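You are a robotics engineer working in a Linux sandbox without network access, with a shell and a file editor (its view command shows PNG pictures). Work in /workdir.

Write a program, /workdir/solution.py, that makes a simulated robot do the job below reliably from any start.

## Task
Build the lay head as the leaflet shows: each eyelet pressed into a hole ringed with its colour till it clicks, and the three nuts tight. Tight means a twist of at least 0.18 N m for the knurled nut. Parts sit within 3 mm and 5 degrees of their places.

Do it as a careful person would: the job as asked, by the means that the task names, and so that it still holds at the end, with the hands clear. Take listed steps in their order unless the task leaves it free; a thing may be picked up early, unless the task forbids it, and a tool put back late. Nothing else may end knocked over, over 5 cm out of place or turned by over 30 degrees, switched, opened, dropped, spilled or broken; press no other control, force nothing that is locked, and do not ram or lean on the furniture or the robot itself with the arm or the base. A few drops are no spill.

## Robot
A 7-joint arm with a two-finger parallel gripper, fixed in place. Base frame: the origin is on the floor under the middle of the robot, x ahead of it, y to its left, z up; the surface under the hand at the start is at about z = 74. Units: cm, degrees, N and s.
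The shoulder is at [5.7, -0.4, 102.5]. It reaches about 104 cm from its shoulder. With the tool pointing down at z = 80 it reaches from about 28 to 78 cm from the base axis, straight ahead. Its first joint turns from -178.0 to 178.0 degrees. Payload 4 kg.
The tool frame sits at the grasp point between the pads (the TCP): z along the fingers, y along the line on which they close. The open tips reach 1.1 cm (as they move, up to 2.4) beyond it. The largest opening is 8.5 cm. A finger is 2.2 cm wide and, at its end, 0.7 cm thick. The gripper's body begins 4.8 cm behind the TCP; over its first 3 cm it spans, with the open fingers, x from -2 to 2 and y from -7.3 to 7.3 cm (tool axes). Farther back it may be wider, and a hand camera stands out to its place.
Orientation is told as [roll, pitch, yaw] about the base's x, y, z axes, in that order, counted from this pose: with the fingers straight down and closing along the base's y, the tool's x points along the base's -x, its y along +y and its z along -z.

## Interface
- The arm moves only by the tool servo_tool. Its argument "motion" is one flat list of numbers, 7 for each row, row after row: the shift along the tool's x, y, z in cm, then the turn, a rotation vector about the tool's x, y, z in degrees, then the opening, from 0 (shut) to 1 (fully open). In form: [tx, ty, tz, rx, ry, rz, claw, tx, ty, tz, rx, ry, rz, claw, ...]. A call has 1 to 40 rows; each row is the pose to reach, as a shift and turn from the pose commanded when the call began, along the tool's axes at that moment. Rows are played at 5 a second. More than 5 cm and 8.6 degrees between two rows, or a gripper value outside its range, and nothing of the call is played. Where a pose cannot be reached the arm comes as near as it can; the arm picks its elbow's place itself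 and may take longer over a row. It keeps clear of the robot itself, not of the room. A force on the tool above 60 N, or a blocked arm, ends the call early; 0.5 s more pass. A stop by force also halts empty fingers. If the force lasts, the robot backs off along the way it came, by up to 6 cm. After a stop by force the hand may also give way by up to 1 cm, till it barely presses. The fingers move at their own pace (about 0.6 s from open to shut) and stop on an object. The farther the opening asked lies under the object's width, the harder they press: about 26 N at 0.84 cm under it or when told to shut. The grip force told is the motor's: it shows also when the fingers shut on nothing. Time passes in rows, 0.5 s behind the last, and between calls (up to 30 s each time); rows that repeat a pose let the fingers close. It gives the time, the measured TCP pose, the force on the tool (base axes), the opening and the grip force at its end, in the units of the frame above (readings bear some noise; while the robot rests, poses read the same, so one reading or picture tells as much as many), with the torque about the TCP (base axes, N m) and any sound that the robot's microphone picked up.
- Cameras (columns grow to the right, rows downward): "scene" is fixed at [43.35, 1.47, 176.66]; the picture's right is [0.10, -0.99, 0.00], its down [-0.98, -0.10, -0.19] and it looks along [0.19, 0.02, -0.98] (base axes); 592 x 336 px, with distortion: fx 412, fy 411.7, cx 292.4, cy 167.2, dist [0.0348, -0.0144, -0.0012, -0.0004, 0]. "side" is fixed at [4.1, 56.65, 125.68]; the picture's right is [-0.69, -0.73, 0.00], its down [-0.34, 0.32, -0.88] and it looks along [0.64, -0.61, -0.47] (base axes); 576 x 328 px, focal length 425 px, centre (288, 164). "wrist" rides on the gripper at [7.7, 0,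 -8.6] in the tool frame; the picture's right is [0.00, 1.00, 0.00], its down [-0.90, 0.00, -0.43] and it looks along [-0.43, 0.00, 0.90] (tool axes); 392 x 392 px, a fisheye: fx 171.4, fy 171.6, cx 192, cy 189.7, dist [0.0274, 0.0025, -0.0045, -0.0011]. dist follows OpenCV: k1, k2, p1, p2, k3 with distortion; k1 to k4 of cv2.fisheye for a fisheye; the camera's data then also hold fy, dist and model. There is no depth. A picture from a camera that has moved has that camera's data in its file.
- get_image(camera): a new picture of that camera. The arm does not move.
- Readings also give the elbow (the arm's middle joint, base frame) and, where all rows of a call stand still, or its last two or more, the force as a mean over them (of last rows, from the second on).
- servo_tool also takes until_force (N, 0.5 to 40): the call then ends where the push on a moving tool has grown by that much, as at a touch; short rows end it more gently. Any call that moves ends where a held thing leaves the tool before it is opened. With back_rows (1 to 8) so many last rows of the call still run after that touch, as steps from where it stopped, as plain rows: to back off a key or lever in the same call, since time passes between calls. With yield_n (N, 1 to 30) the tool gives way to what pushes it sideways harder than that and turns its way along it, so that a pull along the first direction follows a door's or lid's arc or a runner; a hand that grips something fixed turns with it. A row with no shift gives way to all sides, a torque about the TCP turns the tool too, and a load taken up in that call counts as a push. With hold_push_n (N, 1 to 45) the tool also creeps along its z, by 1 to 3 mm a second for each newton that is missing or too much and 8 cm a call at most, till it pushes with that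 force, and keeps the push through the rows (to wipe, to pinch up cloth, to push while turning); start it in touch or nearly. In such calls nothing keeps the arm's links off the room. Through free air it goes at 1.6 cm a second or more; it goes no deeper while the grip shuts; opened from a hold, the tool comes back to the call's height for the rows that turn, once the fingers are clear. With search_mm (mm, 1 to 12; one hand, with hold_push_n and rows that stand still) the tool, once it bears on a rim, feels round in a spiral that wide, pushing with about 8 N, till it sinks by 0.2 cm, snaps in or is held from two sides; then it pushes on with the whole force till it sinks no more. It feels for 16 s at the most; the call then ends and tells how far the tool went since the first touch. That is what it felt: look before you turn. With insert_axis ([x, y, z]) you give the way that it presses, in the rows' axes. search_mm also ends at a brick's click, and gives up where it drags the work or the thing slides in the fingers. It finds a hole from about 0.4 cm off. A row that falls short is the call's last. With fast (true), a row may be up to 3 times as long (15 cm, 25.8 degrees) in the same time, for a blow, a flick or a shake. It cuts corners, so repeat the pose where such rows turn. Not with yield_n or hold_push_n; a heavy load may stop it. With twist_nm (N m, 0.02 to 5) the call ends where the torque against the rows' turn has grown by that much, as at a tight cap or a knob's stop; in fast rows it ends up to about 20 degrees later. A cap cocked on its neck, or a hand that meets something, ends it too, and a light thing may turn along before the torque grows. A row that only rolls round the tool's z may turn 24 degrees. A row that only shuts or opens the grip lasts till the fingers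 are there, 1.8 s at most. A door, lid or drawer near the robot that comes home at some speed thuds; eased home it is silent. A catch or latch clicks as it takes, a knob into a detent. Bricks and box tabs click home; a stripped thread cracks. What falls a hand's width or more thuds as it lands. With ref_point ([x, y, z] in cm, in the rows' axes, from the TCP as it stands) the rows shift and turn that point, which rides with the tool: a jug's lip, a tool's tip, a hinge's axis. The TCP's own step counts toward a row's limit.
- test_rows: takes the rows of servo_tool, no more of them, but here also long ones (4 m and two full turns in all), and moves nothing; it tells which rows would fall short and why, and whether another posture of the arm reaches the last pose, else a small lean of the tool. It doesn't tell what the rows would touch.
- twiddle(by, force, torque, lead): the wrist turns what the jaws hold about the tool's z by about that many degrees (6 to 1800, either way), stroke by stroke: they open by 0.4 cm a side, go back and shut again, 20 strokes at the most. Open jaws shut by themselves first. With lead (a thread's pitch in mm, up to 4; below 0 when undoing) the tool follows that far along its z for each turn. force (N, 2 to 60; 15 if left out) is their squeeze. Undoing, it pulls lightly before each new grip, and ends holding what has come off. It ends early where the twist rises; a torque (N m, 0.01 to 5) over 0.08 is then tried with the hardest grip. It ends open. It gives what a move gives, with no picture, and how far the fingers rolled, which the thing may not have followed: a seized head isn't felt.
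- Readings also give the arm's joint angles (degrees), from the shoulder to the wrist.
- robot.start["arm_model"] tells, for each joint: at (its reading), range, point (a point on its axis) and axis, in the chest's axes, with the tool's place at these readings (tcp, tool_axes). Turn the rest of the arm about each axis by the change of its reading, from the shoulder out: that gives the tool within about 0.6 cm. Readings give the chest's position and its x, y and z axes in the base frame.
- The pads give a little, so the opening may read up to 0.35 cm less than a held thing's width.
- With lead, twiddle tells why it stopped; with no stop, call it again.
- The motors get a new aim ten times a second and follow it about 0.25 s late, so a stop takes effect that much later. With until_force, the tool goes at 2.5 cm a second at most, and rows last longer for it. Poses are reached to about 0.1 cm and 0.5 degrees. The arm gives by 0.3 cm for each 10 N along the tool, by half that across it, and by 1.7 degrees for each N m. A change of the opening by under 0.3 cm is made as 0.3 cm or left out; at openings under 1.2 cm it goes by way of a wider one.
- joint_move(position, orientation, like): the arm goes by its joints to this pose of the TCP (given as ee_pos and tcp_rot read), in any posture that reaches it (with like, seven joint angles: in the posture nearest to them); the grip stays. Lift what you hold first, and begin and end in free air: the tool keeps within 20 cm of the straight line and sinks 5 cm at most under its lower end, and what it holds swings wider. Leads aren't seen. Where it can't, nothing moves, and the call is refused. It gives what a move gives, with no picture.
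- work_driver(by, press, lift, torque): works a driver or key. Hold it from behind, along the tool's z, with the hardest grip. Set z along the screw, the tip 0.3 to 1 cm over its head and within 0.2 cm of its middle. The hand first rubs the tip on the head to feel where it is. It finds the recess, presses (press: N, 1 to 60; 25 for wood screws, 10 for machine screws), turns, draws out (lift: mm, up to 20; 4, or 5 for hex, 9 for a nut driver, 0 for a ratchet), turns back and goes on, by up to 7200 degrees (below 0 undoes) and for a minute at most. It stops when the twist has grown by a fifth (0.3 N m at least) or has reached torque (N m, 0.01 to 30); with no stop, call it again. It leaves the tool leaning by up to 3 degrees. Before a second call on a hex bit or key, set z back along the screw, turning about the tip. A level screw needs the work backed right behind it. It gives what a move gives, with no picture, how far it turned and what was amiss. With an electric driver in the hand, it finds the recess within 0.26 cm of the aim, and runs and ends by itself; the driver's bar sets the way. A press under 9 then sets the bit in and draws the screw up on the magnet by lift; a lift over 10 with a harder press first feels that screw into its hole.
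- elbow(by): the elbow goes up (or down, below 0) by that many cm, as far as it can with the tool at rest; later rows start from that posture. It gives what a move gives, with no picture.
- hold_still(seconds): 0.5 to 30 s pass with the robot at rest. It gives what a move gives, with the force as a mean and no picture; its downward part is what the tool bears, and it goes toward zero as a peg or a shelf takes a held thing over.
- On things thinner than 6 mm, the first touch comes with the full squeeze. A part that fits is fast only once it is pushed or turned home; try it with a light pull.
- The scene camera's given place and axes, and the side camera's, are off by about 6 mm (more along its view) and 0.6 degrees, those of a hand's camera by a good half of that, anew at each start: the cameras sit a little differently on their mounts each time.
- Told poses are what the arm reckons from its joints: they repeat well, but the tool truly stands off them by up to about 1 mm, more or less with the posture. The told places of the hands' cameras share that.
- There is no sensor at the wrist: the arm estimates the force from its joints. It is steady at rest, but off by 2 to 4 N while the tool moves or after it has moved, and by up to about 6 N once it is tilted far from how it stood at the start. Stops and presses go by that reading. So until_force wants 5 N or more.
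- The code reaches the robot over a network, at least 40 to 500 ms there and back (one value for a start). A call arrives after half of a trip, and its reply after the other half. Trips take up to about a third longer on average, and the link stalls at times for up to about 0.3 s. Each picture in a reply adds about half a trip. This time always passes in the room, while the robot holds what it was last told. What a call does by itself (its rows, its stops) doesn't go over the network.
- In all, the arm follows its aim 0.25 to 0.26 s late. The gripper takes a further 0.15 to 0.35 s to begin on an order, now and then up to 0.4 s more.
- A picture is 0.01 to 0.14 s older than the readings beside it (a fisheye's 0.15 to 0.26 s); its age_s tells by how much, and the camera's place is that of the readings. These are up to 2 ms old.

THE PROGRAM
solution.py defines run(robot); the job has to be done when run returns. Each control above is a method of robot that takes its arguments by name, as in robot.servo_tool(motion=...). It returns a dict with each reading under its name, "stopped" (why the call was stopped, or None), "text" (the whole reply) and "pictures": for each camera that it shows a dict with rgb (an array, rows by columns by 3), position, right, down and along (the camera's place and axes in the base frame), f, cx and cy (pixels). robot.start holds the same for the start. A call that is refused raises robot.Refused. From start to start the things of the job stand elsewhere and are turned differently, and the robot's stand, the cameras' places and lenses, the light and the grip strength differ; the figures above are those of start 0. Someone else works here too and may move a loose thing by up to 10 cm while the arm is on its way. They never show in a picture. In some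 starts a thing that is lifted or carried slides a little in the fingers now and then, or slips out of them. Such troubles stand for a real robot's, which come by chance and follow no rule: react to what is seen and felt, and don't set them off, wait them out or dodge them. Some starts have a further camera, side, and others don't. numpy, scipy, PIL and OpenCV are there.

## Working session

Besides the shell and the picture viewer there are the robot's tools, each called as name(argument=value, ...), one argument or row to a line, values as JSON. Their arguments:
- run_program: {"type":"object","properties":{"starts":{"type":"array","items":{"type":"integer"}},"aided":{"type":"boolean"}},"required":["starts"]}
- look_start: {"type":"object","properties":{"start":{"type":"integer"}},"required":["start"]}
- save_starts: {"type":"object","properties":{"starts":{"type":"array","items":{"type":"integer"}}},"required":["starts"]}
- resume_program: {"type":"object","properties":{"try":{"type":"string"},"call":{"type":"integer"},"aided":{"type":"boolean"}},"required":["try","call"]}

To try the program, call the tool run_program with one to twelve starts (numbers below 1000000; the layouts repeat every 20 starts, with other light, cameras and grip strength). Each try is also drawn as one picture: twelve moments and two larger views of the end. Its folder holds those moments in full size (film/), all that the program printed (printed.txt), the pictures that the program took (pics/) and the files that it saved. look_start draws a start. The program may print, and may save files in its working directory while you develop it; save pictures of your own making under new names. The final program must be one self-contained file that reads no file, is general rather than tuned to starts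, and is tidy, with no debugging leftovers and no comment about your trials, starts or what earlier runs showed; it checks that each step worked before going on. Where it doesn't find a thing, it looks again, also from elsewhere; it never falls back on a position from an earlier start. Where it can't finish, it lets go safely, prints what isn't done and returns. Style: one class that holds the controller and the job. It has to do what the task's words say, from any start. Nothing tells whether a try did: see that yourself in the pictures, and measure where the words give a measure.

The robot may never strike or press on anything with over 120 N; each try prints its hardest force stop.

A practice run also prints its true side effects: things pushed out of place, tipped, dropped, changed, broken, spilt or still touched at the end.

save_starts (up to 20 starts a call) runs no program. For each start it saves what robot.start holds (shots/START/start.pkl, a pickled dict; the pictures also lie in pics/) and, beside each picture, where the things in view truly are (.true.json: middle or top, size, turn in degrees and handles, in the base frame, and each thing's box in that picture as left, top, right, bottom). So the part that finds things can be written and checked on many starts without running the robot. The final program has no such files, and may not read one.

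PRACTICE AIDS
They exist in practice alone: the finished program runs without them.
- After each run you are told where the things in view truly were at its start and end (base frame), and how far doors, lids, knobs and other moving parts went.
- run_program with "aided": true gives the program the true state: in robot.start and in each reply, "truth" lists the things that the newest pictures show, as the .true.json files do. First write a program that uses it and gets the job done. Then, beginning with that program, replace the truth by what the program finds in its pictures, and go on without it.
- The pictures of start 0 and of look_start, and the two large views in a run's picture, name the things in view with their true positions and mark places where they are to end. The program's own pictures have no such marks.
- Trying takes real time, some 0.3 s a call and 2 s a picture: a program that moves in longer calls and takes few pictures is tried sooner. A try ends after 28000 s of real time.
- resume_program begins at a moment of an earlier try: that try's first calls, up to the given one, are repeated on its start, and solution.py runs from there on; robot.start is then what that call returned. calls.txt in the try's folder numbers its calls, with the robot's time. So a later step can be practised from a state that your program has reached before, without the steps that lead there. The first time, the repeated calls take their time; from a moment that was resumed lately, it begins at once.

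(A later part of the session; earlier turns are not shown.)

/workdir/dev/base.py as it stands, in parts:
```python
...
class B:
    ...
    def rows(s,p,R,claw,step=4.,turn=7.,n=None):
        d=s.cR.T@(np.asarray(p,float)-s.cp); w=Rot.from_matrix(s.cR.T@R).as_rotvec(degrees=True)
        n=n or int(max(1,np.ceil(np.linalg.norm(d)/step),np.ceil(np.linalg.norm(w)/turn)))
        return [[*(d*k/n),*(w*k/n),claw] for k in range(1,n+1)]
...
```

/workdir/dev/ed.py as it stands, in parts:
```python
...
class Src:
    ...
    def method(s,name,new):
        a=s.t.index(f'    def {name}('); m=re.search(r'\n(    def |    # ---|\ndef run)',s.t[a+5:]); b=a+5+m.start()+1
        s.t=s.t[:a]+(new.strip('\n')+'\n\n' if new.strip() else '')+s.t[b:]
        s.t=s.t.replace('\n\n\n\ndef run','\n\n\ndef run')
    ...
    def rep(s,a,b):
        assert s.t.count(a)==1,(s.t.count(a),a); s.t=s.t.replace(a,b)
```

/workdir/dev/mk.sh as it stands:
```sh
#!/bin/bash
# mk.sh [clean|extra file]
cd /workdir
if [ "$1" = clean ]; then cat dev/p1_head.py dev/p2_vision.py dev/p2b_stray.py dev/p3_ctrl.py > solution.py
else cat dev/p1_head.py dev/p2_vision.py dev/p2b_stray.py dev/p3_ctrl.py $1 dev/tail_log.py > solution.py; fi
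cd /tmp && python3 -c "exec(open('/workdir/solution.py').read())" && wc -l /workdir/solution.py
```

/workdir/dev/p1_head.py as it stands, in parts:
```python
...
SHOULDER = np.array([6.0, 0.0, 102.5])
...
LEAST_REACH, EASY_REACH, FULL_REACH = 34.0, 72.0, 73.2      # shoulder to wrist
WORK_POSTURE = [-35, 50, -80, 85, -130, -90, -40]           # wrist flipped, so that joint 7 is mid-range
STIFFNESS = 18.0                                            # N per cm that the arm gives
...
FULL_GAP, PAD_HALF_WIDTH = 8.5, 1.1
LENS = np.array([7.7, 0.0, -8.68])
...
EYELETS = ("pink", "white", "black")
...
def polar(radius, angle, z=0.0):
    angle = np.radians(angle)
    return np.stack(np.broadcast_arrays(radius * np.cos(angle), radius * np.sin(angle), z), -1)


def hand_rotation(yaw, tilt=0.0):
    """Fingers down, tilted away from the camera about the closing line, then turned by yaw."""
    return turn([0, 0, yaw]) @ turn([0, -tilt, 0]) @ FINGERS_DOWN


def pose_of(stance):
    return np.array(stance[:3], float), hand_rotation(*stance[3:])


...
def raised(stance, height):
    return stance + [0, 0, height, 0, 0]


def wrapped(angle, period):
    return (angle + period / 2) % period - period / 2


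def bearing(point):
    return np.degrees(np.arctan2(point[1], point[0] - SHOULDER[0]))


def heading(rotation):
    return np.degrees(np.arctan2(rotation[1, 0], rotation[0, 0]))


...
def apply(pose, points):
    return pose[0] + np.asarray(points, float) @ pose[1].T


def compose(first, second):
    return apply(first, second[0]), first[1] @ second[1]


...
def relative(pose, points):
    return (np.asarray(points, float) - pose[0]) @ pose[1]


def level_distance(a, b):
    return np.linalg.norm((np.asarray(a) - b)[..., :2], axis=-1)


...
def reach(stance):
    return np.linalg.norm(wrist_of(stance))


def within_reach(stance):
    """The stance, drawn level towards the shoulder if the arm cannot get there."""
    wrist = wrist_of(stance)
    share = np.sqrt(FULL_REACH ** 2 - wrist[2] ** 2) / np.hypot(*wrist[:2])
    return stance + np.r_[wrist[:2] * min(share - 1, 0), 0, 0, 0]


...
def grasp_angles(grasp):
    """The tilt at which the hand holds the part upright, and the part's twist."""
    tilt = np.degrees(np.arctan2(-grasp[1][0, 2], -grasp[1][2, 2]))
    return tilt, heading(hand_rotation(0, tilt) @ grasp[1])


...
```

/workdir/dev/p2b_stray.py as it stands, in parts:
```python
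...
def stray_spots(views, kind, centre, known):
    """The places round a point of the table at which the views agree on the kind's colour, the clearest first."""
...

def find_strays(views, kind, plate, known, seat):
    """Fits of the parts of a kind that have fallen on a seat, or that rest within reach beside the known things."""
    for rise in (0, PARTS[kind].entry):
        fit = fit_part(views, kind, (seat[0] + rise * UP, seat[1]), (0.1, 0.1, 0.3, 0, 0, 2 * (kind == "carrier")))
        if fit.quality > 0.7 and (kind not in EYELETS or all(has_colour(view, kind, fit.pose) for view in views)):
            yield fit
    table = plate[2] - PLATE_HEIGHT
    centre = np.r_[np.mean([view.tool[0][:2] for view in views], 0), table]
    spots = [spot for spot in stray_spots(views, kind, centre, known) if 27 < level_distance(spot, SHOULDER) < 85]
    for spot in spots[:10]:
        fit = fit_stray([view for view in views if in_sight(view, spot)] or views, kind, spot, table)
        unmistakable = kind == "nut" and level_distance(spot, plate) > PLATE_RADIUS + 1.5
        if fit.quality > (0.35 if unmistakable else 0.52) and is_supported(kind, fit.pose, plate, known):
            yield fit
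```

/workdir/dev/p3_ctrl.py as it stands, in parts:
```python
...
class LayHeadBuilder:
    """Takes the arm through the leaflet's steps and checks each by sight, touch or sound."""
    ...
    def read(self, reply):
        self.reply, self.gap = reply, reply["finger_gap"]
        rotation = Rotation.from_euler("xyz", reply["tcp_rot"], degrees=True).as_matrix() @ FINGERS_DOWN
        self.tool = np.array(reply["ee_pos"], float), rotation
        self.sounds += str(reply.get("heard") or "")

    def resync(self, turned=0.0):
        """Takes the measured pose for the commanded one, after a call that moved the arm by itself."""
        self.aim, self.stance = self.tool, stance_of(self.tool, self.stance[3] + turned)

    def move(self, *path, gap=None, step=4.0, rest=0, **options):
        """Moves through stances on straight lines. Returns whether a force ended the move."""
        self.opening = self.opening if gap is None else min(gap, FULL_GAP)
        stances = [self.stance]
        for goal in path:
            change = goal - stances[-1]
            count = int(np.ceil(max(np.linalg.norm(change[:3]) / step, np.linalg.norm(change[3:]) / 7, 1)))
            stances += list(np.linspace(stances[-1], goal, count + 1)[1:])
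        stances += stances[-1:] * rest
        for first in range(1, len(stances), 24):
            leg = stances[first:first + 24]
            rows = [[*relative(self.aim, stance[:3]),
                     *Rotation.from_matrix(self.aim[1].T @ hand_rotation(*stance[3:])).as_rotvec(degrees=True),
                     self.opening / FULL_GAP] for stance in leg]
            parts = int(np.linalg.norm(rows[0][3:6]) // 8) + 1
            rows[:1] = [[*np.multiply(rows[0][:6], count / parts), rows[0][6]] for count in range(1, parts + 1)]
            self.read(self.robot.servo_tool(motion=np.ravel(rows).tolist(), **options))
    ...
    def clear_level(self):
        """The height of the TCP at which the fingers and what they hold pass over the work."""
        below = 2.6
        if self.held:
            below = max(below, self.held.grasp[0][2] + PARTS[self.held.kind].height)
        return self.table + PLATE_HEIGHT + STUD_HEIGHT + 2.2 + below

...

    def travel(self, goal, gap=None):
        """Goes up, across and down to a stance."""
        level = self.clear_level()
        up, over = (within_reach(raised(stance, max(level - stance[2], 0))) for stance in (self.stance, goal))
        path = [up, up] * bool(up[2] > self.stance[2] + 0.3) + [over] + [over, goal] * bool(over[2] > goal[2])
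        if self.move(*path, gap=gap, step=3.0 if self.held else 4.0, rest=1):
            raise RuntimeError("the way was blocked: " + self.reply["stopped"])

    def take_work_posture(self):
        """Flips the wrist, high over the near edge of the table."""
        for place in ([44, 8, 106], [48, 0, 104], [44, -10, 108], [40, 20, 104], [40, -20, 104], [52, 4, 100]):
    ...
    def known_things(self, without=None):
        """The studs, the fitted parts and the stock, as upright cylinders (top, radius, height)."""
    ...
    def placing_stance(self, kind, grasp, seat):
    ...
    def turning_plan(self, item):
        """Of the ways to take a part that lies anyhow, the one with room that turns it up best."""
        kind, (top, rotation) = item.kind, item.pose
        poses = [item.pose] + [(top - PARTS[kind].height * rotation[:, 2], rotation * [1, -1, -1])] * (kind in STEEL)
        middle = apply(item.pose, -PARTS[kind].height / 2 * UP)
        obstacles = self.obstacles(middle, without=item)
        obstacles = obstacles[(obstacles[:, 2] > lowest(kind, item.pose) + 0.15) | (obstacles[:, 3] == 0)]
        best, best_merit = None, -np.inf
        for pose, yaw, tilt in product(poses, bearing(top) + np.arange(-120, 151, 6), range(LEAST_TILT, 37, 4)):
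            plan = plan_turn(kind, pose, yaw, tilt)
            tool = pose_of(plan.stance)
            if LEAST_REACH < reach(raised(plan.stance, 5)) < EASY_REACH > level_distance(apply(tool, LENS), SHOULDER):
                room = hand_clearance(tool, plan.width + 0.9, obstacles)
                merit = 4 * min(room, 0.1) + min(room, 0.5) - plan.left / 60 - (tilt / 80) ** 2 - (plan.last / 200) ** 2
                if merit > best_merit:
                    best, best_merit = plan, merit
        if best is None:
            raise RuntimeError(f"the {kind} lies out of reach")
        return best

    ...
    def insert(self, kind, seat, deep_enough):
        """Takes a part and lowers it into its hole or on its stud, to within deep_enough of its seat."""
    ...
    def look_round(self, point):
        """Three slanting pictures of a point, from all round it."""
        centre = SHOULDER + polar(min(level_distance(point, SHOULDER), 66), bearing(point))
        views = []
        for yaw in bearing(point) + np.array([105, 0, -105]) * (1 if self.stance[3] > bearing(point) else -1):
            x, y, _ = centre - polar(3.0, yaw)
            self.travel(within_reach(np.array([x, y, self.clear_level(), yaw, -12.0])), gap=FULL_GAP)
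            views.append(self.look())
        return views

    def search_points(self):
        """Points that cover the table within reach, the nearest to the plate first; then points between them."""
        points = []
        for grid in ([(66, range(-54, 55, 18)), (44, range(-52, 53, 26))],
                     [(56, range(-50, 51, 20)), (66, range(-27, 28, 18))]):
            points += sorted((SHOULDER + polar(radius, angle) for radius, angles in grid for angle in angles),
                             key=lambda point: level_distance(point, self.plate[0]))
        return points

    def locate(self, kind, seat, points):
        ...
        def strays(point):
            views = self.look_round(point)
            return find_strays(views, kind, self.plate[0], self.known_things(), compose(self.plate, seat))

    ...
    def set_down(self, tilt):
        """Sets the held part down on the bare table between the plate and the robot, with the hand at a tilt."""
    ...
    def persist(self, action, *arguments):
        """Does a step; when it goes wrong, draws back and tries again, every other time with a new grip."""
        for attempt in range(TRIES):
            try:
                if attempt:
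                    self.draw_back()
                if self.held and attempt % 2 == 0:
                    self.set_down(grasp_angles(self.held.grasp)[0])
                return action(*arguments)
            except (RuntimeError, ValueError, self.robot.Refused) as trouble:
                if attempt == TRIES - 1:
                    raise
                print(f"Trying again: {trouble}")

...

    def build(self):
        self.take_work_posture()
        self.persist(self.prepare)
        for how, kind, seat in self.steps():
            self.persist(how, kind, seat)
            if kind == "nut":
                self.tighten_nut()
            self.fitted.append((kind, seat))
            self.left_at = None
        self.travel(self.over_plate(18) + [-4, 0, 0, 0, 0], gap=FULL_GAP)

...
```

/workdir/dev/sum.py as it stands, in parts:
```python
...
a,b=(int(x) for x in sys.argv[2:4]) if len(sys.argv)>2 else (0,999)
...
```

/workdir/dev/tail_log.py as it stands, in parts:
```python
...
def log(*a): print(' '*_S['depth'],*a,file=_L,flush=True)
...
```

```bash
cd /workdir; cat dev/slips.py; python3 dev/slips.py 028 | grep -v feel_in | cut -c1-200 | head -n 70; cat dev/ed.py; cat dev/t12.py
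```

```text
import re,glob,sys
for f in sorted(glob.glob(f'/workdir/runs/{sys.argv[1]}*/short.log')):
    L=open(f).read().split('\n'); kind=None; act=False; name=f.split('/')[-2]; v=0; since=0; fn=''
    for i,l in enumerate(L):
        s=re.sub(r'\s+',' ',l.strip()); m=re.search(r'PIC v(\d+)',s)
        if m: v=int(m[1])
        if s.startswith('> lift'): kind=s.split()[2]; since=0
        if s.startswith('> '): fn=s.split()[1]
        if s.startswith('#') and 'servo' in s: since+=1
        if 'left the tool' in s:
            m=re.search(r'servo \S+ \[(.*?)\].*row (\d+)',s); print(name,f'L{i+1} v{v} SLIP',kind,'in',fn,'call',since,'row',m[2],'at',m[1].strip()); act=True
        elif s.startswith('! take') or s.startswith('! insert') and 'slipped' not in s or s.startswith('! start_nut') and 'slipped' not in s:
            if 'slipped' not in s: print(name,f'L{i+1} v{v}',s[:90])
        elif s.startswith('< locate'):
            m=re.search(r'P\(\[(.*?)\],\[(.*?)\]',s); print('       found v',v,m[1],'|',m[2])
        elif s.startswith('> look_round'): print('       look',s[13:])
        elif 'feel_in' in s and s.startswith('>'): print(name,'feel_in',kind)
        elif 'crash' in s or 'crack' in s: print(name,s[-80:])
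028_start100 L941 v74 SLIP carrier in line_up call 2 row 11 at 66.05 -2.23 87.84
       look [66.05 -2.23 87.84]
       look [70.54 -7.73 77.55]
       found v 80 70.54 -7.73 77.53 | 15.1 11.4 14.8
       look [41.42 2.8 76.27]
       found v 83 41.58 2.87 76.25 | -0.1 0.1 62.7
028_start100 L1078 v89 SLIP nut in line_up call 2 row 4 at 55.55 -15.38 88.19
       look [ 55.55 -15.38 88.19]
       found v 92  55.67 -15.39 76.96 | 0. 0. 0.
028_start100 L1302 v106 SLIP die in line_up call 2 row 5 at 59.7 -31.66 88.73
       look [ 59.7 -31.66 88.73]
       found v 109  58.93 -34.49 75.81 | -80.2 45.7 23.3
       look [41.47 2.87 74.62]
       found v 112 42.15 2.58 76.79 |  0. 0. -0.
028_start102 L915 v70 SLIP spacer in line_up call 2 row 4 at 61.98 -26.58 89.8
       look [ 61.98 -26.58 89.8 ]
       found v 73  62.03 -26.52 79.78 | 0. 0. 0.
028_start102 L959 v75 SLIP spacer in line_up call 2 row 7 at 61.89 -18.61 90.03
       look [ 61.89 -18.61 90.03]
       found v 78  62.25 -23.72 79.78 |  0. 0. -0.
028_start102 L1051 v84 SLIP carrier in line_up call 2 row 5 at 81.19 -19.35 88.19
       look [ 81.19 -19.35 88.19]
       found v 87  82.52 -19.74 76.21 | -0.3 -0.1 6. 
028_start103 L955 v74 SLIP carrier in line_up call 2 row 12 at 68.28 -4.16 87.87
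       look [68.28 -4.16 87.87]
       found v 77 70.43 -7.72 76.16 |  0. 0. 65.3
028_start105 L1116 v86 SLIP nut in line_up call 2 row 9 at 57.01 -12.89 88.39
       look [ 57.01 -12.89 88.39]
028_start105 L1172 v94 SLIP nut in line_up call 2 row 11 at 56.51 -25.85 88.32
       look [ 56.51 -25.85 88.32]
       look [ 56.75 -34.19 74.03]
       found v 100  56.75 -34.15 73.93 | -179.9 -0. -0.4
       look [39.59 2.48 75.13]
       found v 103 38.89 3.64 75.82 | 57.5 17.6 -1.9
       look [39.55 2.52 76.31]
       found v 106 39.58 2.5 76.13 |  0. 0. -0.
028_start107 L954 v74 SLIP carrier in line_up call 2 row 6 at 76.78 -18.27 88.13
       look [ 76.78 -18.27 88.13]
       found v 77  78.28 -21.23 76.26 | -0.4 -0.2 91.9
028_start117 L984 v74 SLIP carrier in line_up call 2 row 4 at 76.07 -21.79 87.97
       look [ 76.07 -21.79 87.97]
       found v 77  78.19 -22.01 76.14 |  -0.2 0. 115.5
028_start118 L1156 v86 ! take RuntimeError('the nut is not where it was seen')
028_start118 L1157 v86 ! start_nut RuntimeError('the nut is not where it was seen')
       look [ 57.4 -27.17 76.98]
       look [ 59.63 -19.12 77. ]
       found v 92  59.61 -19.13 76.98 |  0. 0. -0.
import re
class Src:
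    def __init__(s,f): s.f='/workdir/dev/'+f; s.t=open(s.f).read()
    def __enter__(s): return s
    def __exit__(s,e,*a):
        if e is None: open(s.f,'w').write(s.t)
    def method(s,name,new):
        a=s.t.index(f'    def {name}('); m=re.search(r'\n(    def |    # ---|\ndef run)',s.t[a+5:]); b=a+5+m.start()+1
        s.t=s.t[:a]+(new.strip('\n')+'\n\n' if new.strip() else '')+s.t[b:]
        s.t=s.t.replace('\n\n\n\ndef run','\n\n\ndef run')
    def func(s,name,new):
        a=s.t.index(f'\ndef {name}(')+1; m=re.search(r'\n(def |# ---|class )',s.t[a+4:]); b=a+4+m.start()+1 if m else len(s.t)
        s.t=s.t[:a]+(new.strip('\n')+('\n\n\n' if m else '\n') if new.strip() else '')+s.t[b:]
    def rep(s,a,b):
        assert s.t.count(a)==1,(s.t.count(a),a); s.t=s.t.replace(a,b)
exec(open('/workdir/dev/t10.py').read().split("def one(c)")[0])
def one(c):
    r,n,kind,p=c; views=[load(r,n+k) for k in range(3)]; b=builder(views[0].raw); known=b.known_things(); out=[]
    centre=np.r_[np.mean([v.tool[0] for v in views],0)[:2],b.table]
    for s in [s for s in stray_spots(views,kind,centre,known) if 27<level_distance(s,SHOULDER)<85][:10]:
        f=fit_stray([v for v in views if in_sight(v,s)] or views,kind,s,b.table)
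        if f.quality>0.33 and is_supported(kind,f.pose,b.plate[0],known):
            out.append(f"({f.pose[0][0]:.0f},{f.pose[0][1]:.0f},{f.pose[0][2]:.1f} L{lean(f.pose[1]):.0f} q{f.quality:.2f} r{level_distance(f.pose[0],b.plate[0]):.0f})")
    return f'{r}:{n} '+' '.join(out) if out else ''
if __name__=='__main__':
    cs=[c for r in sys.argv[1].split(',') for c in triples(r) if c[2]==sys.argv[2]][::int(sys.argv[3])]
    with Pool(2) as P: print('\n'.join(filter(None,P.map(one,cs,1))))
```

```bash
cd /workdir/dev; cat > /tmp/e1.py <<'EOF'
import sys; sys.path.insert(0,'/workdir/dev')
from ed import Src
with Src('p1_head.py') as s:
    s.rep('''def wrapped(angle, period):''','''def steps_between(start, goal, step):
    """The stances that lead to a goal by even steps, short enough for rows."""
    change = goal - start
    count = max(np.linalg.norm(change[:3]) / step, np.linalg.norm(change[3:]) / 7, 1)
    return list(np.linspace(start, goal, int(np.ceil(count - 1e-6)) + 1)[1:])


def wrapped(angle, period):''')
    s.rep('''WORK_POSTURE =''','''NEAREST_PART, FARTHEST_PART = 27.0, 90.0                    # from the shoulder, level
WORK_POSTURE =''')
with Src('p3_ctrl.py') as s:
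    s.rep('''            change = goal - stances[-1]
            count = int(np.ceil(max(np.linalg.norm(change[:3]) / step, np.linalg.norm(change[3:]) / 7, 1)))
            stances += list(np.linspace(stances[-1], goal, count + 1)[1:])
''','''            stances += steps_between(stances[-1], goal, step)
''')
    s.method('travel','''
    def travel(self, goal, gap=None):
        """Goes up, across and down to a stance."""
        level, step = self.clear_level(), 3.0 if self.held else 4.0
        up, over = (within_reach(raised(stance, max(level - stance[2], 0))) for stance in (self.stance, goal))
        rising = [up, up] * bool(up[2] > self.stance[2] + 0.3)
        across = [within_reach(stance) for stance in steps_between(up if rising else self.stance, over, step)]
        if self.move(*rising, *across, *[over, goal] * bool(over[2] > goal[2]), gap=gap, step=step, rest=1):
            raise RuntimeError("the way was blocked: " + self.reply["stopped"])
''')
    s.rep('''            views = self.look_round(point)
            return find_strays(views, kind, self.plate[0], self.known_things(), compose(self.plate, seat))''',
'''            views = self.look_round(point)
            return find_strays(views, kind, point, self.plate[0], self.known_things(), compose(self.plate, seat))''')
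    s.rep('''        centre = SHOULDER + polar(min(level_distance(point, SHOULDER), 66), bearing(point))
''','''        centre = drawn_in(point, 66)
''')
    s.rep('''[(66, range(-54, 55, 18)), (44, range(-52, 53, 26))],
                     [(56, range(-50, 51, 20)), (66, range(-27, 28, 18))]):''','''[(72, range(-54, 55, 18)), (44, range(-52, 53, 26))],
                     [(56, range(-50, 51, 20)), (72, range(-45, 46, 18))]):''')
    s.rep('''            tool = pose_of(plan.stance)
            if LEAST_REACH < reach(raised(plan.stance, 5)) < EASY_REACH > level_distance(apply(tool, LENS), SHOULDER):
''','''            tool = pose_of(plan.stance)
            camera_is_clear = level_distance(apply(tool, LENS), SHOULDER) < max(72, level_distance(top, SHOULDER) - 8)
            if camera_is_clear and LEAST_REACH < reach(raised(plan.stance, 5)) < EASY_REACH:
''')
    s.rep('''                if self.held and attempt % 2 == 0:
                    self.set_down(grasp_angles(self.held.grasp)[0])
''','''                if attempt and attempt % 2 == 0:
                    self.start_afresh()
''')
    s.rep('''tries again, every other time with a new grip."""''','''tries again, every other time afresh."""''')
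    s.rep('''    def build(self):''','''    def start_afresh(self):
        """Sets down what the hand holds, to be gripped anew, and takes the working posture."""
        if self.held:
            self.set_down(grasp_angles(self.held.grasp)[0])
        else:
            self.move(within_reach(raised(self.stance, max(self.table + 22 - self.stance[2], 0))))
            self.take_work_posture()

    def build(self):''')
with Src('p1_head.py') as s:
    s.rep('''def heading(rotation):''','''def drawn_in(point, distance):
    """The point, or the one towards it at that level distance from the shoulder if that is nearer."""
    return np.r_[(SHOULDER + polar(min(level_distance(point, SHOULDER), distance), bearing(point)))[:2], point[2]]


def heading(rotation):''')
with Src('p2b_stray.py') as s:
    s.rep('def find_strays(views, kind, plate, known, seat):','def find_strays(views, kind, near, plate, known, seat):')
    s.rep('''    centre = np.r_[np.mean([view.tool[0][:2] for view in views], 0), table]
    spots = [spot for spot in stray_spots(views, kind, centre, known) if 27 < level_distance(spot, SHOULDER) < 85]
''','''    spots = [spot for spot in stray_spots(views, kind, np.r_[drawn_in(near, 72)[:2], table], known)
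             if NEAREST_PART < level_distance(spot, SHOULDER) < FARTHEST_PART]
''')
EOF
python3 /tmp/e1.py; ./mk.sh clean; cat t10.py; ls ../runs | sed 's/_start.*//' | uniq -c | tr '\n' ' '
```

```text
1490 /workdir/solution.py
exec(open('/workdir/dev/t9.py').read().split("if __name__=='__main__':\n  ims=[]\n  for a")[0])
from multiprocessing import Pool
def triples(r):
    last=0; kind=None
    for l in open(rundir(r)+'/short.log'):
        s=l.strip(); m=re.search(r'PIC v(\d+)',s)
        if m: last=int(m[1])
        if s.startswith('> locate'): kind=s.split()[2]
        if s.startswith('> look_round'): p=np.array(re.search(r'\[(.*?)\]',s)[1].split(),float)
        if s.startswith('< look_round'): yield r,last-2,kind,p
def one(c):
    r,n,kind,p=c; views=[load(r,n+k) for k in range(3)]; b=builder(views[0].raw); known=b.known_things(); T=truths(views)
    if r.startswith('18'):
        before=truths([load(r,k) for k in range(n-5,n)])
        new=[t for t in T if t[0]==kind and not any(np.linalg.norm(t[1]-q[1])<0.3 for q in before)]
        known+=[(c+[0,0,PARTS[k].height/2],PARTS[k].radius+0.1,PARTS[k].height) for k,c,tl in T if not any(c is t[1] for t in new) and k!='carrier']
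        if kind not in EYELETS: known+=[(apply(b.plate,polar(*h)),1.2,0.1) for h in HOLES]
    S=[t for t in T if t[0]==kind and level_distance(t[1],p)<18 and not any(level_distance(t[1],k[0])<0.7 for k in known)]
    t0=time.time(); f=next(find_strays(views,kind,b.plate[0],known,(np.array([0.,0,0]),np.eye(3))),SimpleNamespace(pose=None,quality=0)); dt=time.time()-t0
    if f.pose is None or f.quality<0.45:
        return f'{r}:{n}:{kind} MISS q {f.quality:.2f} '+' '.join(f"{','.join(map(str,t[1]))} tilt {t[2]} off {level_distance(t[1],p):.0f}" for t in S) if S or kind=='nut' else ''
    c=apply(f.pose,-UP*PARTS[kind].height/2); t=min(S,key=lambda t:np.linalg.norm(t[1]-c),default=None); L=lean(f.pose[1])
    if t is None or np.linalg.norm(t[1]-c)>2: return f'{r}:{n}:{kind}:{",".join(map(str,c.round(1)))} ?    q {f.quality:.2f} lean {L:.0f} {dt:.0f}s'
    e=min(abs(L-t[2]),abs(180-L-t[2]) if kind in STEEL else 999); ok=e<12 and (np.linalg.norm(t[1]-c)<0.45 or kind=='carrier')
    return f'{r}:{n}:{kind}:{",".join(map(str,t[1]))} {"ok  " if ok else "BAD "} q {f.quality:.2f} lean {L:.0f}/{t[2]} d {(c-t[1]).round(1)} off {level_distance(t[1],p):.0f} {dt:.0f}s'
if __name__=='__main__':
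    cs=[]
    for r in sys.argv[1].split(','):
        cs+=[(r,n,k,p) for k,p,n in cases(r)] if r.startswith('18') else [c for c in triples(r) if r!='21_11' or c[1]<200 or 1060<c[1]<1140]
    if len(sys.argv)>2: cs=[c for c in cs if c[2] in sys.argv[2]]
    with Pool(2) as P: print('\n'.join(filter(None,P.map(one,cs,1))))
      1 002       1 003       1 004       1 005       1 006       1 007       8 008       1 009       1 010       1 011       1 012       6 013      12 014      12 015       1 016       1 017       2 018       1 019       2 020       2 021       2 022       2 023       1 024       2 025       2 026       2 027      10 028      10 029       1 030 
```

```bash
cd /workdir; cat > dev/x_walk.py <<'EOF'


_line_up = LayHeadBuilder.line_up
_D = dict(n={}, rng=None)
_DROPS = dict(carrier=4, die=4, spacer=1, nut=1)
_FROM = dict(carrier=0.6, die=0.0, spacer=0.5, nut=0.5)
TRIES = 16


def line_up(b, seat):
    kind = b.held.kind
    if _D['rng'] is None:
        _D['rng'] = np.random.default_rng(int(b.plate[0][0] * 1000))
    key = len(b.fitted)
    if kind not in EYELETS and _D['n'].get(key, 0) < _DROPS[kind]:
        _D['n'][key] = _D['n'].get(key, 0) + 1
        goal = b.placing_stance(kind, b.held.grasp, seat)
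        level = b.clear_level()
        up = within_reach(raised(b.stance, level - b.stance[2]))
        goal = within_reach(raised(goal, level - goal[2]))
        st = list(np.linspace(b.stance, up, 5)[1:]) + [up] + [within_reach(s) for s in steps_between(up, goal, 3.0)] + [goal] * 3
        k = int(_D['rng'].uniform(_FROM[kind] * (len(st) - 3), len(st) - 2.5))
        if kind == 'die' and _D['n'][key] == 1: k = int(_D['rng'].uniform(2, 6))
        st = st[:k + 3]
        rows = [[*relative(b.aim, s[:3]), *Rotation.from_matrix(b.aim[1].T @ hand_rotation(*s[3:])).as_rotvec(degrees=True),
                 0 if i < k else min(1, (b.gap + 0.6) / FULL_GAP)] for i, s in enumerate(st)]
        b.held = None
        b.read(b.robot.servo_tool(motion=np.ravel(rows).tolist())); b.resync()
        b.left_at = b.tool[0]
        log('DROP', kind, b.tool[0], 'first view', _S['n'])
        raise RuntimeError('test drop')
    return _line_up(b, seat)


LayHeadBuilder.line_up = line_up
_steps = LayHeadBuilder.steps
LayHeadBuilder.steps = lambda b: _steps(b)[12:]
_sp = LayHeadBuilder.search_points
LayHeadBuilder.search_points = lambda b: _sp(b)[:12]
_print = print
def print(*a):
    log('PRINT', *a)
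    if 'test drop' not in a[0]: _print(*a)
EOF
dev/mk.sh dev/x_walk.py; cat dev/sum.py; cat dev/t9.py | head -n 40
```

```text
1594 /workdir/solution.py
import sys,re
exec(open('/workdir/dev/t7.py').read().split("if __name__=='__main__':\n  ims")[0])
r=sys.argv[1]; last=0; kind=None; out=[]; nl=0
for i,l in enumerate(open(rundir(r)+'/short.log')):
    s=l.strip()
    m=re.search(r'PIC v(\d+)',s)
    if m: last=int(m[1])
    if s.startswith('DROP'): kind=s.split()[1]; out.append(f'L{i+1} '+s)
    elif s.startswith('> locate'): kind=s.split()[2]; first=last+1; pend=True
    elif s.startswith('< locate'):
        m=re.search(r'P\(\[(.*?)\],\[(.*?)\]',s); p=np.array(m[1].split(),float); R=turn(np.array(m[2].split(),float)); c=apply((p,R),[0,0,-PARTS[kind].height/2])
        T=[t for t in truths([load(r,last-k) for k in range(3)]) if t[0]==kind]; t=min(T,key=lambda t:np.linalg.norm(t[1]-c),default=None)
        out.append(f'   v{first}-{last} found {c.round(1)} lean {lean(R):.0f}'+(f' | truth d {(c-t[1]).round(1)} tilt {t[2]}' if t and np.linalg.norm(t[1]-c)<3 else ' | no truth'))
    elif s.startswith('< turning_plan'): out.append('      plan '+re.sub(r'\s+',' ',s[15:]))
    elif s.startswith('!'):
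        e=s.split(None,2)[2]
        if 'test drop' not in e and not (out and out[-1].endswith(e)): out.append(f'      L{i+1} v{last} {e}')
    elif s.startswith('SKIP') or 'Error' in s: out.append(s)
    elif 'crack' in s or 'shatter' in s: out.append(f'L{i+1} '+s[:200])
a,b=(int(x) for x in sys.argv[2:4]) if len(sys.argv)>2 else (0,999)
print('\n'.join(o.replace('RuntimeError','') for o in out[a:b])); print(len(out))
exec(open('/workdir/dev/t7.py').read().split("if __name__=='__main__':\n  ims")[0]); exec(open('/workdir/dev/p3_ctrl.py').read())
def builder(raw):
    b=LayHeadBuilder.__new__(LayHeadBuilder); b.plate=raw['plate']; b.table=raw['table']; b.fitted=raw['fitted']; b.stock=[SimpleNamespace(**i) for i in raw.get('stock',[])]; b.bumps=[]; b.held=None
    return b
if __name__=='__main__':
  ims=[]
  for a in sys.argv[1:]:
    r,n,kind,c=a.split(':'); c=np.array(c.split(','),float); views=[load(r,int(n)+k) for k in range(3)]; b=builder(views[0].raw)
    centre=np.r_[np.mean([v.tool[0] for v in views],0)[:2],b.table]
    spots=stray_spots(views,kind,centre,b.known_things()); d=[np.linalg.norm(s-c) for s in spots]
    print(a,len(spots),np.round(d[:12],1))
    for i in np.argsort(d)[:1]:
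        f=fit_stray(views,kind,spots[i],b.table); print('   ',spots[i],apply(f.pose,-UP*PARTS[kind].height/2),lean(f.pose[1]).round(),round(f.quality,2))
        mod=pm(kind) if kind=='carrier' or lean(f.pose[1])<1 else (lambda e:outline_model(kind,e))
        ims+=[draw(v,[(mod,f.pose)],centre=c,half=28,sc=4,label=f'{n} {lean(f.pose[1]):.0f} {f.quality:.2f}') for v in views]
    for v in views:
        m=SimpleNamespace(**vars(v)); m.image=np.repeat(stray_mask(v,kind,b.known_things())[...,None]*255,3,2); ims.append(draw(m,[],centre=c,half=28,sc=4))
  sheet(ims,6)
```

run_program(
  starts=[31,35,28,22],
  aided=true,
)

```text
start 31: the program crashed; ended at 0 s after 0 calls; force stops 0; side effects: none; picture: runs/031_start31/film.png
truly, at the start (base frame, cm): lay plate middle [65.3, 5.5, 78.4], turned -97.0 degrees; die carrier middle [74.3, -18.7, 75.1], turned -93.0 degrees; closing die middle [79.4, -34.7, 75.4], turned -126.0 degrees; long spacer middle [62.0, -13.5, 77.3], turned -90.0 degrees; long spacer middle [62.0, -20.0, 77.3], turned -90.0 degrees; long spacer middle [62.0, -26.5, 77.3], turned -90.0 degrees; pink eyelet middle [58.5, 34.8, 75.6], turned -90.0 degrees; pink eyelet middle [64.1, 40.2, 75.6], turned -90.0 degrees; pink eyelet middle [58.5, 24.0, 75.6], turned -90.0 degrees; black eyelet middle [64.1, 29.4, 75.6], turned -90.0 degrees; white eyelet middle [69.7, 34.8, 75.6], turned -90.0 degrees; white eyelet middle [58.5, 40.2, 75.6], turned -90.0 degrees; black eyelet middle [69.7, 24.0, 75.6], turned -90.0 degrees; white eyelet middle [58.5, 29.4, 75.6], turned -90.0 degrees; white eyelet middle [64.1, 34.8, 75.6], turned -90.0 degrees; black eyelet middle [69.7, 40.2, 75.6], turned -90.0 degrees
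truly, at the end (base frame, cm): lay plate middle [65.3, 5.5, 78.4], turned -97.0 degrees; die carrier middle [74.3, -18.7, 75.1], turned -93.0 degrees; closing die middle [79.4, -34.7, 75.4], turned -126.0 degrees; long spacer middle [62.0, -13.5, 77.3], turned -90.0 degrees; long spacer middle [62.0, -20.0, 77.3], turned -90.0 degrees; long spacer middle [62.0, -26.5, 77.3], turned -90.0 degrees; pink eyelet middle [58.5, 34.8, 75.6], turned -90.0 degrees; pink eyelet middle [64.1, 40.2, 75.6], turned -90.0 degrees; pink eyelet middle [58.5, 24.0, 75.6], turned -90.0 degrees; black eyelet middle [64.1, 29.4, 75.6], turned -90.0 degrees; white eyelet middle [69.7, 34.8, 75.6], turned -90.0 degrees; white eyelet middle [58.5, 40.2, 75.6], turned -90.0 degrees; black eyelet middle [69.7, 24.0, 75.6], turned -90.0 degrees; white eyelet middle [58.5, 29.4, 75.6], turned -90.0 degrees; white eyelet middle [64.1, 34.8, 75.6], turned -90.0 degrees; black eyelet middle [69.7, 40.2, 75.6], turned -90.0 degrees
"solution.py", line 1576, in g
    if not quiet: log('>',name,*[_r(x) for x in a],k or '')
                  ~~~^^^^^^^^^^^^^^^^^^^^^^^^^^^^^^^^^^^^^^
  File "solution.py", line 1540, in log
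    def log(*a): print(' '*_S['depth'],*a,file=_L,flush=True)
                 ~~~~~^^^^^^^^^^^^^^^^^^^^^^^^^^^^^^^^^^^^^^^
TypeError: print() got an unexpected keyword argument 'file'

During handling of the above exception, another exception occurred:

Traceback (most recent call last):
  File "solution.py", line 1591, in run
    try: _run(_Proxy(robot)); _S['b'].look()
         ~~~~^^^^^^^^^^^^^^^
  File "solution.py", line 1490, in run
    LayHeadBuilder(robot).run()
    ~~~~~~~~~~~~~~~~~~~~~~~~~^^
  File "solution.py", line 1481, in run
    print(f"Stopping: {trouble}")
    ~~~~~^^^^^^^^^^^^^^^^^^^^^^^^
  File "solution.py", line 1532, in print
    log('PRINT', *a)
    ~~~^^^^^^^^^^^^^
  File "solution.py", line 1540, in log
    def log(*a): print(' '*_S['depth'],*a,file=_L,flush=True)
                 ~~~~~^^^^^^^^^^^^^^^^^^^^^^^^^^^^^^^^^^^^^^^
TypeError: print() got an unexpected keyword argument 'file'

During handling of the above exception, another exception occurred:

Traceback (most recent call last):
  File "solution.py", line 1592, in run
    except Exception as e: print('CRASH',repr(e)); log(_tb.format_exc())
                           ~~~~~^^^^^^^^^^^^^^^^^
  File "solution.py", line 1532, in print
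    log('PRINT', *a)
    ~~~^^^^^^^^^^^^^
  File "solution.py", line 1540, in log
    def log(*a): print(' '*_S['depth'],*a,file=_L,flush=True)
                 ~~~~~^^^^^^^^^^^^^^^^^^^^^^^^^^^^^^^^^^^^^^^
TypeError: print() got an unexpected keyword argument 'file'

During handling of the above exception, another exception occurred:

Traceback (most recent call last):
  File "solution.py", line 1594, in run
    b=_S['b']; log('END mount',b.mount,'plate',_r(b.plate),'table',b.table,b.colours,'cpu',_t.process_time())
               ~~~^^^^^^^^^^^^^^^^^^^^^^^^^^^^^^^^^^^^^^^^^^^^^^^^^^^^^^^^^^^^^^^^^^^^^^^^^^^^^^^^^^^^^^^^^^^
  File "solution.py", line 1540, in log
    def log(*a): print(' '*_S['depth'],*a,file=_L,flush=True)
                 ~~~~~^^^^^^^^^^^^^^^^^^^^^^^^^^^^^^^^^^^^^^^
TypeError: print() got an unexpected keyword argument 'file'

start 35: the program crashed; ended at 0 s after 0 calls; force stops 0; side effects: none; picture: runs/031_start35/film.png
truly, at the start (base frame, cm): lay plate middle [63.4, 2.9, 78.4], turned -104.0 degrees; die carrier middle [74.6, -20.0, 75.1], turned -94.0 degrees; closing die middle [80.0, -33.3, 75.4], turned -99.0 degrees; long spacer middle [62.0, -13.5, 77.3], turned -90.0 degrees; long spacer middle [62.0, -20.0, 77.3], turned -90.0 degrees; long spacer middle [62.0, -26.5, 77.3], turned -90.0 degrees; pink eyelet middle [58.5, 34.8, 75.6], turned -90.0 degrees; pink eyelet middle [64.1, 40.2, 75.6], turned -90.0 degrees; pink eyelet middle [58.5, 24.0, 75.6], turned -90.0 degrees; black eyelet middle [64.1, 29.4, 75.6], turned -90.0 degrees; white eyelet middle [69.7, 34.8, 75.6], turned -90.0 degrees; white eyelet middle [58.5, 40.2, 75.6], turned -90.0 degrees; black eyelet middle [69.7, 24.0, 75.6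], turned -90.0 degrees; white eyelet middle [58.5, 29.4, 75.6], turned -90.0 degrees; white eyelet middle [64.1, 34.8, 75.6], turned -90.0 degrees; black eyelet middle [69.7, 40.2, 75.6], turned -90.0 degrees
truly, at the end (base frame, cm): lay plate middle [63.4, 2.9, 78.4], turned -104.0 degrees; die carrier middle [74.6, -20.0, 75.1], turned -94.0 degrees; closing die middle [80.0, -33.3, 75.4], turned -99.0 degrees; long spacer middle [62.0, -13.5, 77.3], turned -90.0 degrees; long spacer middle [62.0, -20.0, 77.3], turned -90.0 degrees; long spacer middle [62.0, -26.5, 77.3], turned -90.0 degrees; pink eyelet middle [58.5, 34.8, 75.6], turned -90.0 degrees; pink eyelet middle [64.1, 40.2, 75.6], turned -90.0 degrees; pink eyelet middle [58.5, 24.0, 75.6], turned -90.0 degrees; black eyelet middle [64.1, 29.4, 75.6], turned -90.0 degrees; white eyelet middle [69.7, 34.8, 75.6], turned -90.0 degrees; white eyelet middle [58.5, 40.2, 75.6], turned -90.0 degrees; black eyelet middle [69.7, 24.0, 75.6], turned -90.0 degrees; white eyelet middle [58.5, 29.4, 75.6], turned -90.0 degrees; white eyelet middle [64.1, 34.8, 75.6], turned -90.0 degrees; black eyelet middle [69.7, 40.2, 75.6], turned -90.0 degrees
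"solution.py", line 1576, in g
    if not quiet: log('>',name,*[_r(x) for x in a],k or '')
                  ~~~^^^^^^^^^^^^^^^^^^^^^^^^^^^^^^^^^^^^^^
  File "solution.py", line 1540, in log
    def log(*a): print(' '*_S['depth'],*a,file=_L,flush=True)
                 ~~~~~^^^^^^^^^^^^^^^^^^^^^^^^^^^^^^^^^^^^^^^
TypeError: print() got an unexpected keyword argument 'file'

During handling of the above exception, another exception occurred:

Traceback (most recent call last):
  File "solution.py", line 1591, in run
    try: _run(_Proxy(robot)); _S['b'].look()
         ~~~~^^^^^^^^^^^^^^^
  File "solution.py", line 1490, in run
    LayHeadBuilder(robot).run()
    ~~~~~~~~~~~~~~~~~~~~~~~~~^^
  File "solution.py", line 1481, in run
    print(f"Stopping: {trouble}")
    ~~~~~^^^^^^^^^^^^^^^^^^^^^^^^
  File "solution.py", line 1532, in print
    log('PRINT', *a)
    ~~~^^^^^^^^^^^^^
  File "solution.py", line 1540, in log
    def log(*a): print(' '*_S['depth'],*a,file=_L,flush=True)
                 ~~~~~^^^^^^^^^^^^^^^^^^^^^^^^^^^^^^^^^^^^^^^
TypeError: print() got an unexpected keyword argument 'file'

During handling of the above exception, another exception occurred:

Traceback (most recent call last):
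  File "solution.py", line 1592, in run
    except Exception as e: print('CRASH',repr(e)); log(_tb.format_exc())
                           ~~~~~^^^^^^^^^^^^^^^^^
  File "solution.py", line 1532, in print
    log('PRINT', *a)
    ~~~^^^^^^^^^^^^^
  File "solution.py", line 1540, in log
    def log(*a): print(' '*_S['depth'],*a,file=_L,flush=True)
                 ~~~~~^^^^^^^^^^^^^^^^^^^^^^^^^^^^^^^^^^^^^^^
TypeError: print() got an unexpected keyword argument 'file'

During handling of the above exception, another exception occurred:

Traceback (most recent call last):
  File "solution.py", line 1594, in run
    b=_S['b']; log('END mount',b.mount,'plate',_r(b.plate),'table',b.table,b.colours,'cpu',_t.process_time())
               ~~~^^^^^^^^^^^^^^^^^^^^^^^^^^^^^^^^^^^^^^^^^^^^^^^^^^^^^^^^^^^^^^^^^^^^^^^^^^^^^^^^^^^^^^^^^^^
  File "solution.py", line 1540, in log
    def log(*a): print(' '*_S['depth'],*a,file=_L,flush=True)
                 ~~~~~^^^^^^^^^^^^^^^^^^^^^^^^^^^^^^^^^^^^^^^
TypeError: print() got an unexpected keyword argument 'file'

start 28: the program crashed; ended at 0 s after 0 calls; force stops 0; side effects: none; picture: runs/031_start28/film.png
truly, at the start (base frame, cm): lay plate middle [64.6, 4.5, 78.4], turned -113.0 degrees; die carrier middle [75.2, -19.3, 75.1], turned -101.0 degrees; closing die middle [72.0, -33.7, 75.4], turned -61.0 degrees; long spacer middle [62.0, -13.5, 77.3], turned -90.0 degrees; long spacer middle [62.0, -20.0, 77.3], turned -90.0 degrees; long spacer middle [62.0, -26.5, 77.3], turned -90.0 degrees; pink eyelet middle [58.5, 34.8, 75.6], turned -90.0 degrees; pink eyelet middle [64.1, 40.2, 75.6], turned -90.0 degrees; pink eyelet middle [58.5, 24.0, 75.6], turned -90.0 degrees; black eyelet middle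 [64.1, 29.4, 75.6], turned -90.0 degrees; white eyelet middle [69.7, 34.8, 75.6], turned -90.0 degrees; white eyelet middle [58.5, 40.2, 75.6], turned -90.0 degrees; black eyelet middle [69.7, 24.0, 75.6], turned -90.0 degrees; white eyelet middle [58.5, 29.4, 75.6], turned -90.0 degrees; white eyelet middle [64.1, 34.8, 75.6], turned -90.0 degrees; black eyelet middle [69.7, 40.2, 75.6], turned -90.0 degrees
truly, at the end (base frame, cm): lay plate middle [64.6, 4.5, 78.4], turned -113.0 degrees; die carrier middle [75.2, -19.3, 75.1], turned -101.0 degrees; closing die middle [72.0, -33.7, 75.4], turned -61.0 degrees; long spacer middle [62.0, -13.5, 77.3], turned -90.0 degrees; long spacer middle [62.0, -20.0, 77.3], turned -90.0 degrees; long spacer middle [62.0, -26.5, 77.3], turned -90.0 degrees; pink eyelet middle [58.5, 34.8, 75.6], turned -90.0 degrees; pink eyelet middle [64.1, 40.2, 75.6], turned -90.0 degrees; pink eyelet middle [58.5, 24.0, 75.6], turned -90.0 degrees; black eyelet middle [64.1, 29.4, 75.6], turned -90.0 degrees; white eyelet middle [69.7, 34.8, 75.6], turned -90.0 degrees; white eyelet middle [58.5, 40.2, 75.6], turned -90.0 degrees; black eyelet middle [69.7, 24.0, 75.6], turned -90.0 degrees; white eyelet middle [58.5, 29.4, 75.6], turned -90.0 degrees; white eyelet middle [64.1, 34.8, 75.6], turned -90.0 degrees; black eyelet middle [69.7, 40.2, 75.6], turned -90.0 degrees
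"solution.py", line 1576, in g
    if not quiet: log('>',name,*[_r(x) for x in a],k or '')
                  ~~~^^^^^^^^^^^^^^^^^^^^^^^^^^^^^^^^^^^^^^
  File "solution.py", line 1540, in log
    def log(*a): print(' '*_S['depth'],*a,file=_L,flush=True)
                 ~~~~~^^^^^^^^^^^^^^^^^^^^^^^^^^^^^^^^^^^^^^^
TypeError: print() got an unexpected keyword argument 'file'

During handling of the above exception, another exception occurred:

Traceback (most recent call last):
  File "solution.py", line 1591, in run
    try: _run(_Proxy(robot)); _S['b'].look()
         ~~~~^^^^^^^^^^^^^^^
  File "solution.py", line 1490, in run
    LayHeadBuilder(robot).run()
    ~~~~~~~~~~~~~~~~~~~~~~~~~^^
  File "solution.py", line 1481, in run
    print(f"Stopping: {trouble}")
    ~~~~~^^^^^^^^^^^^^^^^^^^^^^^^
  File "solution.py", line 1532, in print
    log('PRINT', *a)
    ~~~^^^^^^^^^^^^^
  File "solution.py", line 1540, in log
    def log(*a): print(' '*_S['depth'],*a,file=_L,flush=True)
                 ~~~~~^^^^^^^^^^^^^^^^^^^^^^^^^^^^^^^^^^^^^^^
TypeError: print() got an unexpected keyword argument 'file'

During handling of the above exception, another exception occurred:

Traceback (most recent call last):
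  File "solution.py", line 1592, in run
    except Exception as e: print('CRASH',repr(e)); log(_tb.format_exc())
                           ~~~~~^^^^^^^^^^^^^^^^^
  File "solution.py", line 1532, in print
    log('PRINT', *a)
    ~~~^^^^^^^^^^^^^
  File "solution.py", line 1540, in log
    def log(*a): print(' '*_S['depth'],*a,file=_L,flush=True)
                 ~~~~~^^^^^^^^^^^^^^^^^^^^^^^^^^^^^^^^^^^^^^^
TypeError: print() got an unexpected keyword argument 'file'

During handling of the above exception, another exception occurred:

Traceback (most recent call last):
  File "solution.py", line 1594, in run
    b=_S['b']; log('END mount',b.mount,'plate',_r(b.plate),'table',b.table,b.colours,'cpu',_t.process_time())
               ~~~^^^^^^^^^^^^^^^^^^^^^^^^^^^^^^^^^^^^^^^^^^^^^^^^^^^^^^^^^^^^^^^^^^^^^^^^^^^^^^^^^^^^^^^^^^^
  File "solution.py", line 1540, in log
    def log(*a): print(' '*_S['depth'],*a,file=_L,flush=True)
                 ~~~~~^^^^^^^^^^^^^^^^^^^^^^^^^^^^^^^^^^^^^^^
TypeError: print() got an unexpected keyword argument 'file'

start 22: the program crashed; ended at 0 s after 0 calls; force stops 0; side effects: none; picture: runs/031_start22/film.png
truly, at the start (base frame, cm): lay plate middle [63.1, 6.0, 78.4], turned -74.0 degrees; die carrier middle [84.0, -20.1, 75.1], turned -86.0 degrees; closing die middle [74.0, -33.6, 75.4], turned -94.0 degrees; long spacer middle [62.0, -13.5, 77.3], turned -90.0 degrees; long spacer middle [62.0, -20.0, 77.3], turned -90.0 degrees; long spacer middle [62.0, -26.5, 77.3], turned -90.0 degrees; pink eyelet middle [58.5, 34.8, 75.6], turned -90.0 degrees; pink eyelet middle [64.1, 40.2, 75.6], turned -90.0 degrees; pink eyelet middle [58.5, 24.0, 75.6], turned -90.0 degrees; black eyelet middle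 [64.1, 29.4, 75.6], turned -90.0 degrees; white eyelet middle [69.7, 34.8, 75.6], turned -90.0 degrees; white eyelet middle [58.5, 40.2, 75.6], turned -90.0 degrees; black eyelet middle [69.7, 24.0, 75.6], turned -90.0 degrees; white eyelet middle [58.5, 29.4, 75.6], turned -90.0 degrees; white eyelet middle [64.1, 34.8, 75.6], turned -90.0 degrees; black eyelet middle [69.7, 40.2, 75.6], turned -90.0 degrees
truly, at the end (base frame, cm): lay plate middle [63.1, 6.0, 78.4], turned -74.0 degrees; die carrier middle [84.0, -20.1, 75.1], turned -86.0 degrees; closing die middle [74.0, -33.6, 75.4], turned -94.0 degrees; long spacer middle [62.0, -13.5, 77.3], turned -90.0 degrees; long spacer middle [62.0, -20.0, 77.3], turned -90.0 degrees; long spacer middle [62.0, -26.5, 77.3], turned -90.0 degrees; pink eyelet middle [58.5, 34.8, 75.6], turned -90.0 degrees; pink eyelet middle [64.1, 40.2, 75.6], turned -90.0 degrees; pink eyelet middle [58.5, 24.0, 75.6], turned -90.0 degrees; black eyelet middle [64.1, 29.4, 75.6], turned -90.0 degrees; white eyelet middle [69.7, 34.8, 75.6], turned -90.0 degrees; white eyelet middle [58.5, 40.2, 75.6], turned -90.0 degrees; black eyelet middle [69.7, 24.0, 75.6], turned -90.0 degrees; white eyelet middle [58.5, 29.4, 75.6], turned -90.0 degrees; white eyelet middle [64.1, 34.8, 75.6], turned -90.0 degrees; black eyelet middle [69.7, 40.2, 75.6], turned -90.0 degrees
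"solution.py", line 1576, in g
    if not quiet: log('>',name,*[_r(x) for x in a],k or '')
                  ~~~^^^^^^^^^^^^^^^^^^^^^^^^^^^^^^^^^^^^^^
  File "solution.py", line 1540, in log
    def log(*a): print(' '*_S['depth'],*a,file=_L,flush=True)
                 ~~~~~^^^^^^^^^^^^^^^^^^^^^^^^^^^^^^^^^^^^^^^
TypeError: print() got an unexpected keyword argument 'file'

During handling of the above exception, another exception occurred:

Traceback (most recent call last):
  File "solution.py", line 1591, in run
    try: _run(_Proxy(robot)); _S['b'].look()
         ~~~~^^^^^^^^^^^^^^^
  File "solution.py", line 1490, in run
    LayHeadBuilder(robot).run()
    ~~~~~~~~~~~~~~~~~~~~~~~~~^^
  File "solution.py", line 1481, in run
    print(f"Stopping: {trouble}")
    ~~~~~^^^^^^^^^^^^^^^^^^^^^^^^
  File "solution.py", line 1532, in print
    log('PRINT', *a)
    ~~~^^^^^^^^^^^^^
  File "solution.py", line 1540, in log
    def log(*a): print(' '*_S['depth'],*a,file=_L,flush=True)
                 ~~~~~^^^^^^^^^^^^^^^^^^^^^^^^^^^^^^^^^^^^^^^
TypeError: print() got an unexpected keyword argument 'file'

During handling of the above exception, another exception occurred:

Traceback (most recent call last):
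  File "solution.py", line 1592, in run
    except Exception as e: print('CRASH',repr(e)); log(_tb.format_exc())
                           ~~~~~^^^^^^^^^^^^^^^^^
  File "solution.py", line 1532, in print
    log('PRINT', *a)
    ~~~^^^^^^^^^^^^^
  File "solution.py", line 1540, in log
    def log(*a): print(' '*_S['depth'],*a,file=_L,flush=True)
                 ~~~~~^^^^^^^^^^^^^^^^^^^^^^^^^^^^^^^^^^^^^^^
TypeError: print() got an unexpected keyword argument 'file'

During handling of the above exception, another exception occurred:

Traceback (most recent call last):
  File "solution.py", line 1594, in run
    b=_S['b']; log('END mount',b.mount,'plate',_r(b.plate),'table',b.table,b.colours,'cpu',_t.process_time())
               ~~~^^^^^^^^^^^^^^^^^^^^^^^^^^^^^^^^^^^^^^^^^^^^^^^^^^^^^^^^^^^^^^^^^^^^^^^^^^^^^^^^^^^^^^^^^^^
  File "solution.py", line 1540, in log
    def log(*a): print(' '*_S['depth'],*a,file=_L,flush=True)
                 ~~~~~^^^^^^^^^^^^^^^^^^^^^^^^^^^^^^^^^^^^^^^
TypeError: print() got an unexpected keyword argument 'file'
```

```bash
cd /workdir; python3 - <<'EOF'
t=open('dev/x_walk.py').read()
t=t[:t.index('_print = print')]+'''_print = print
def print(*a, **k):
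    if k or 'test drop' not in a[0]: _print(*a, **k)
'''
open('dev/x_walk.py','w').write(t)
EOF
dev/mk.sh dev/x_walk.py
```

```text
1593 /workdir/solution.py
```

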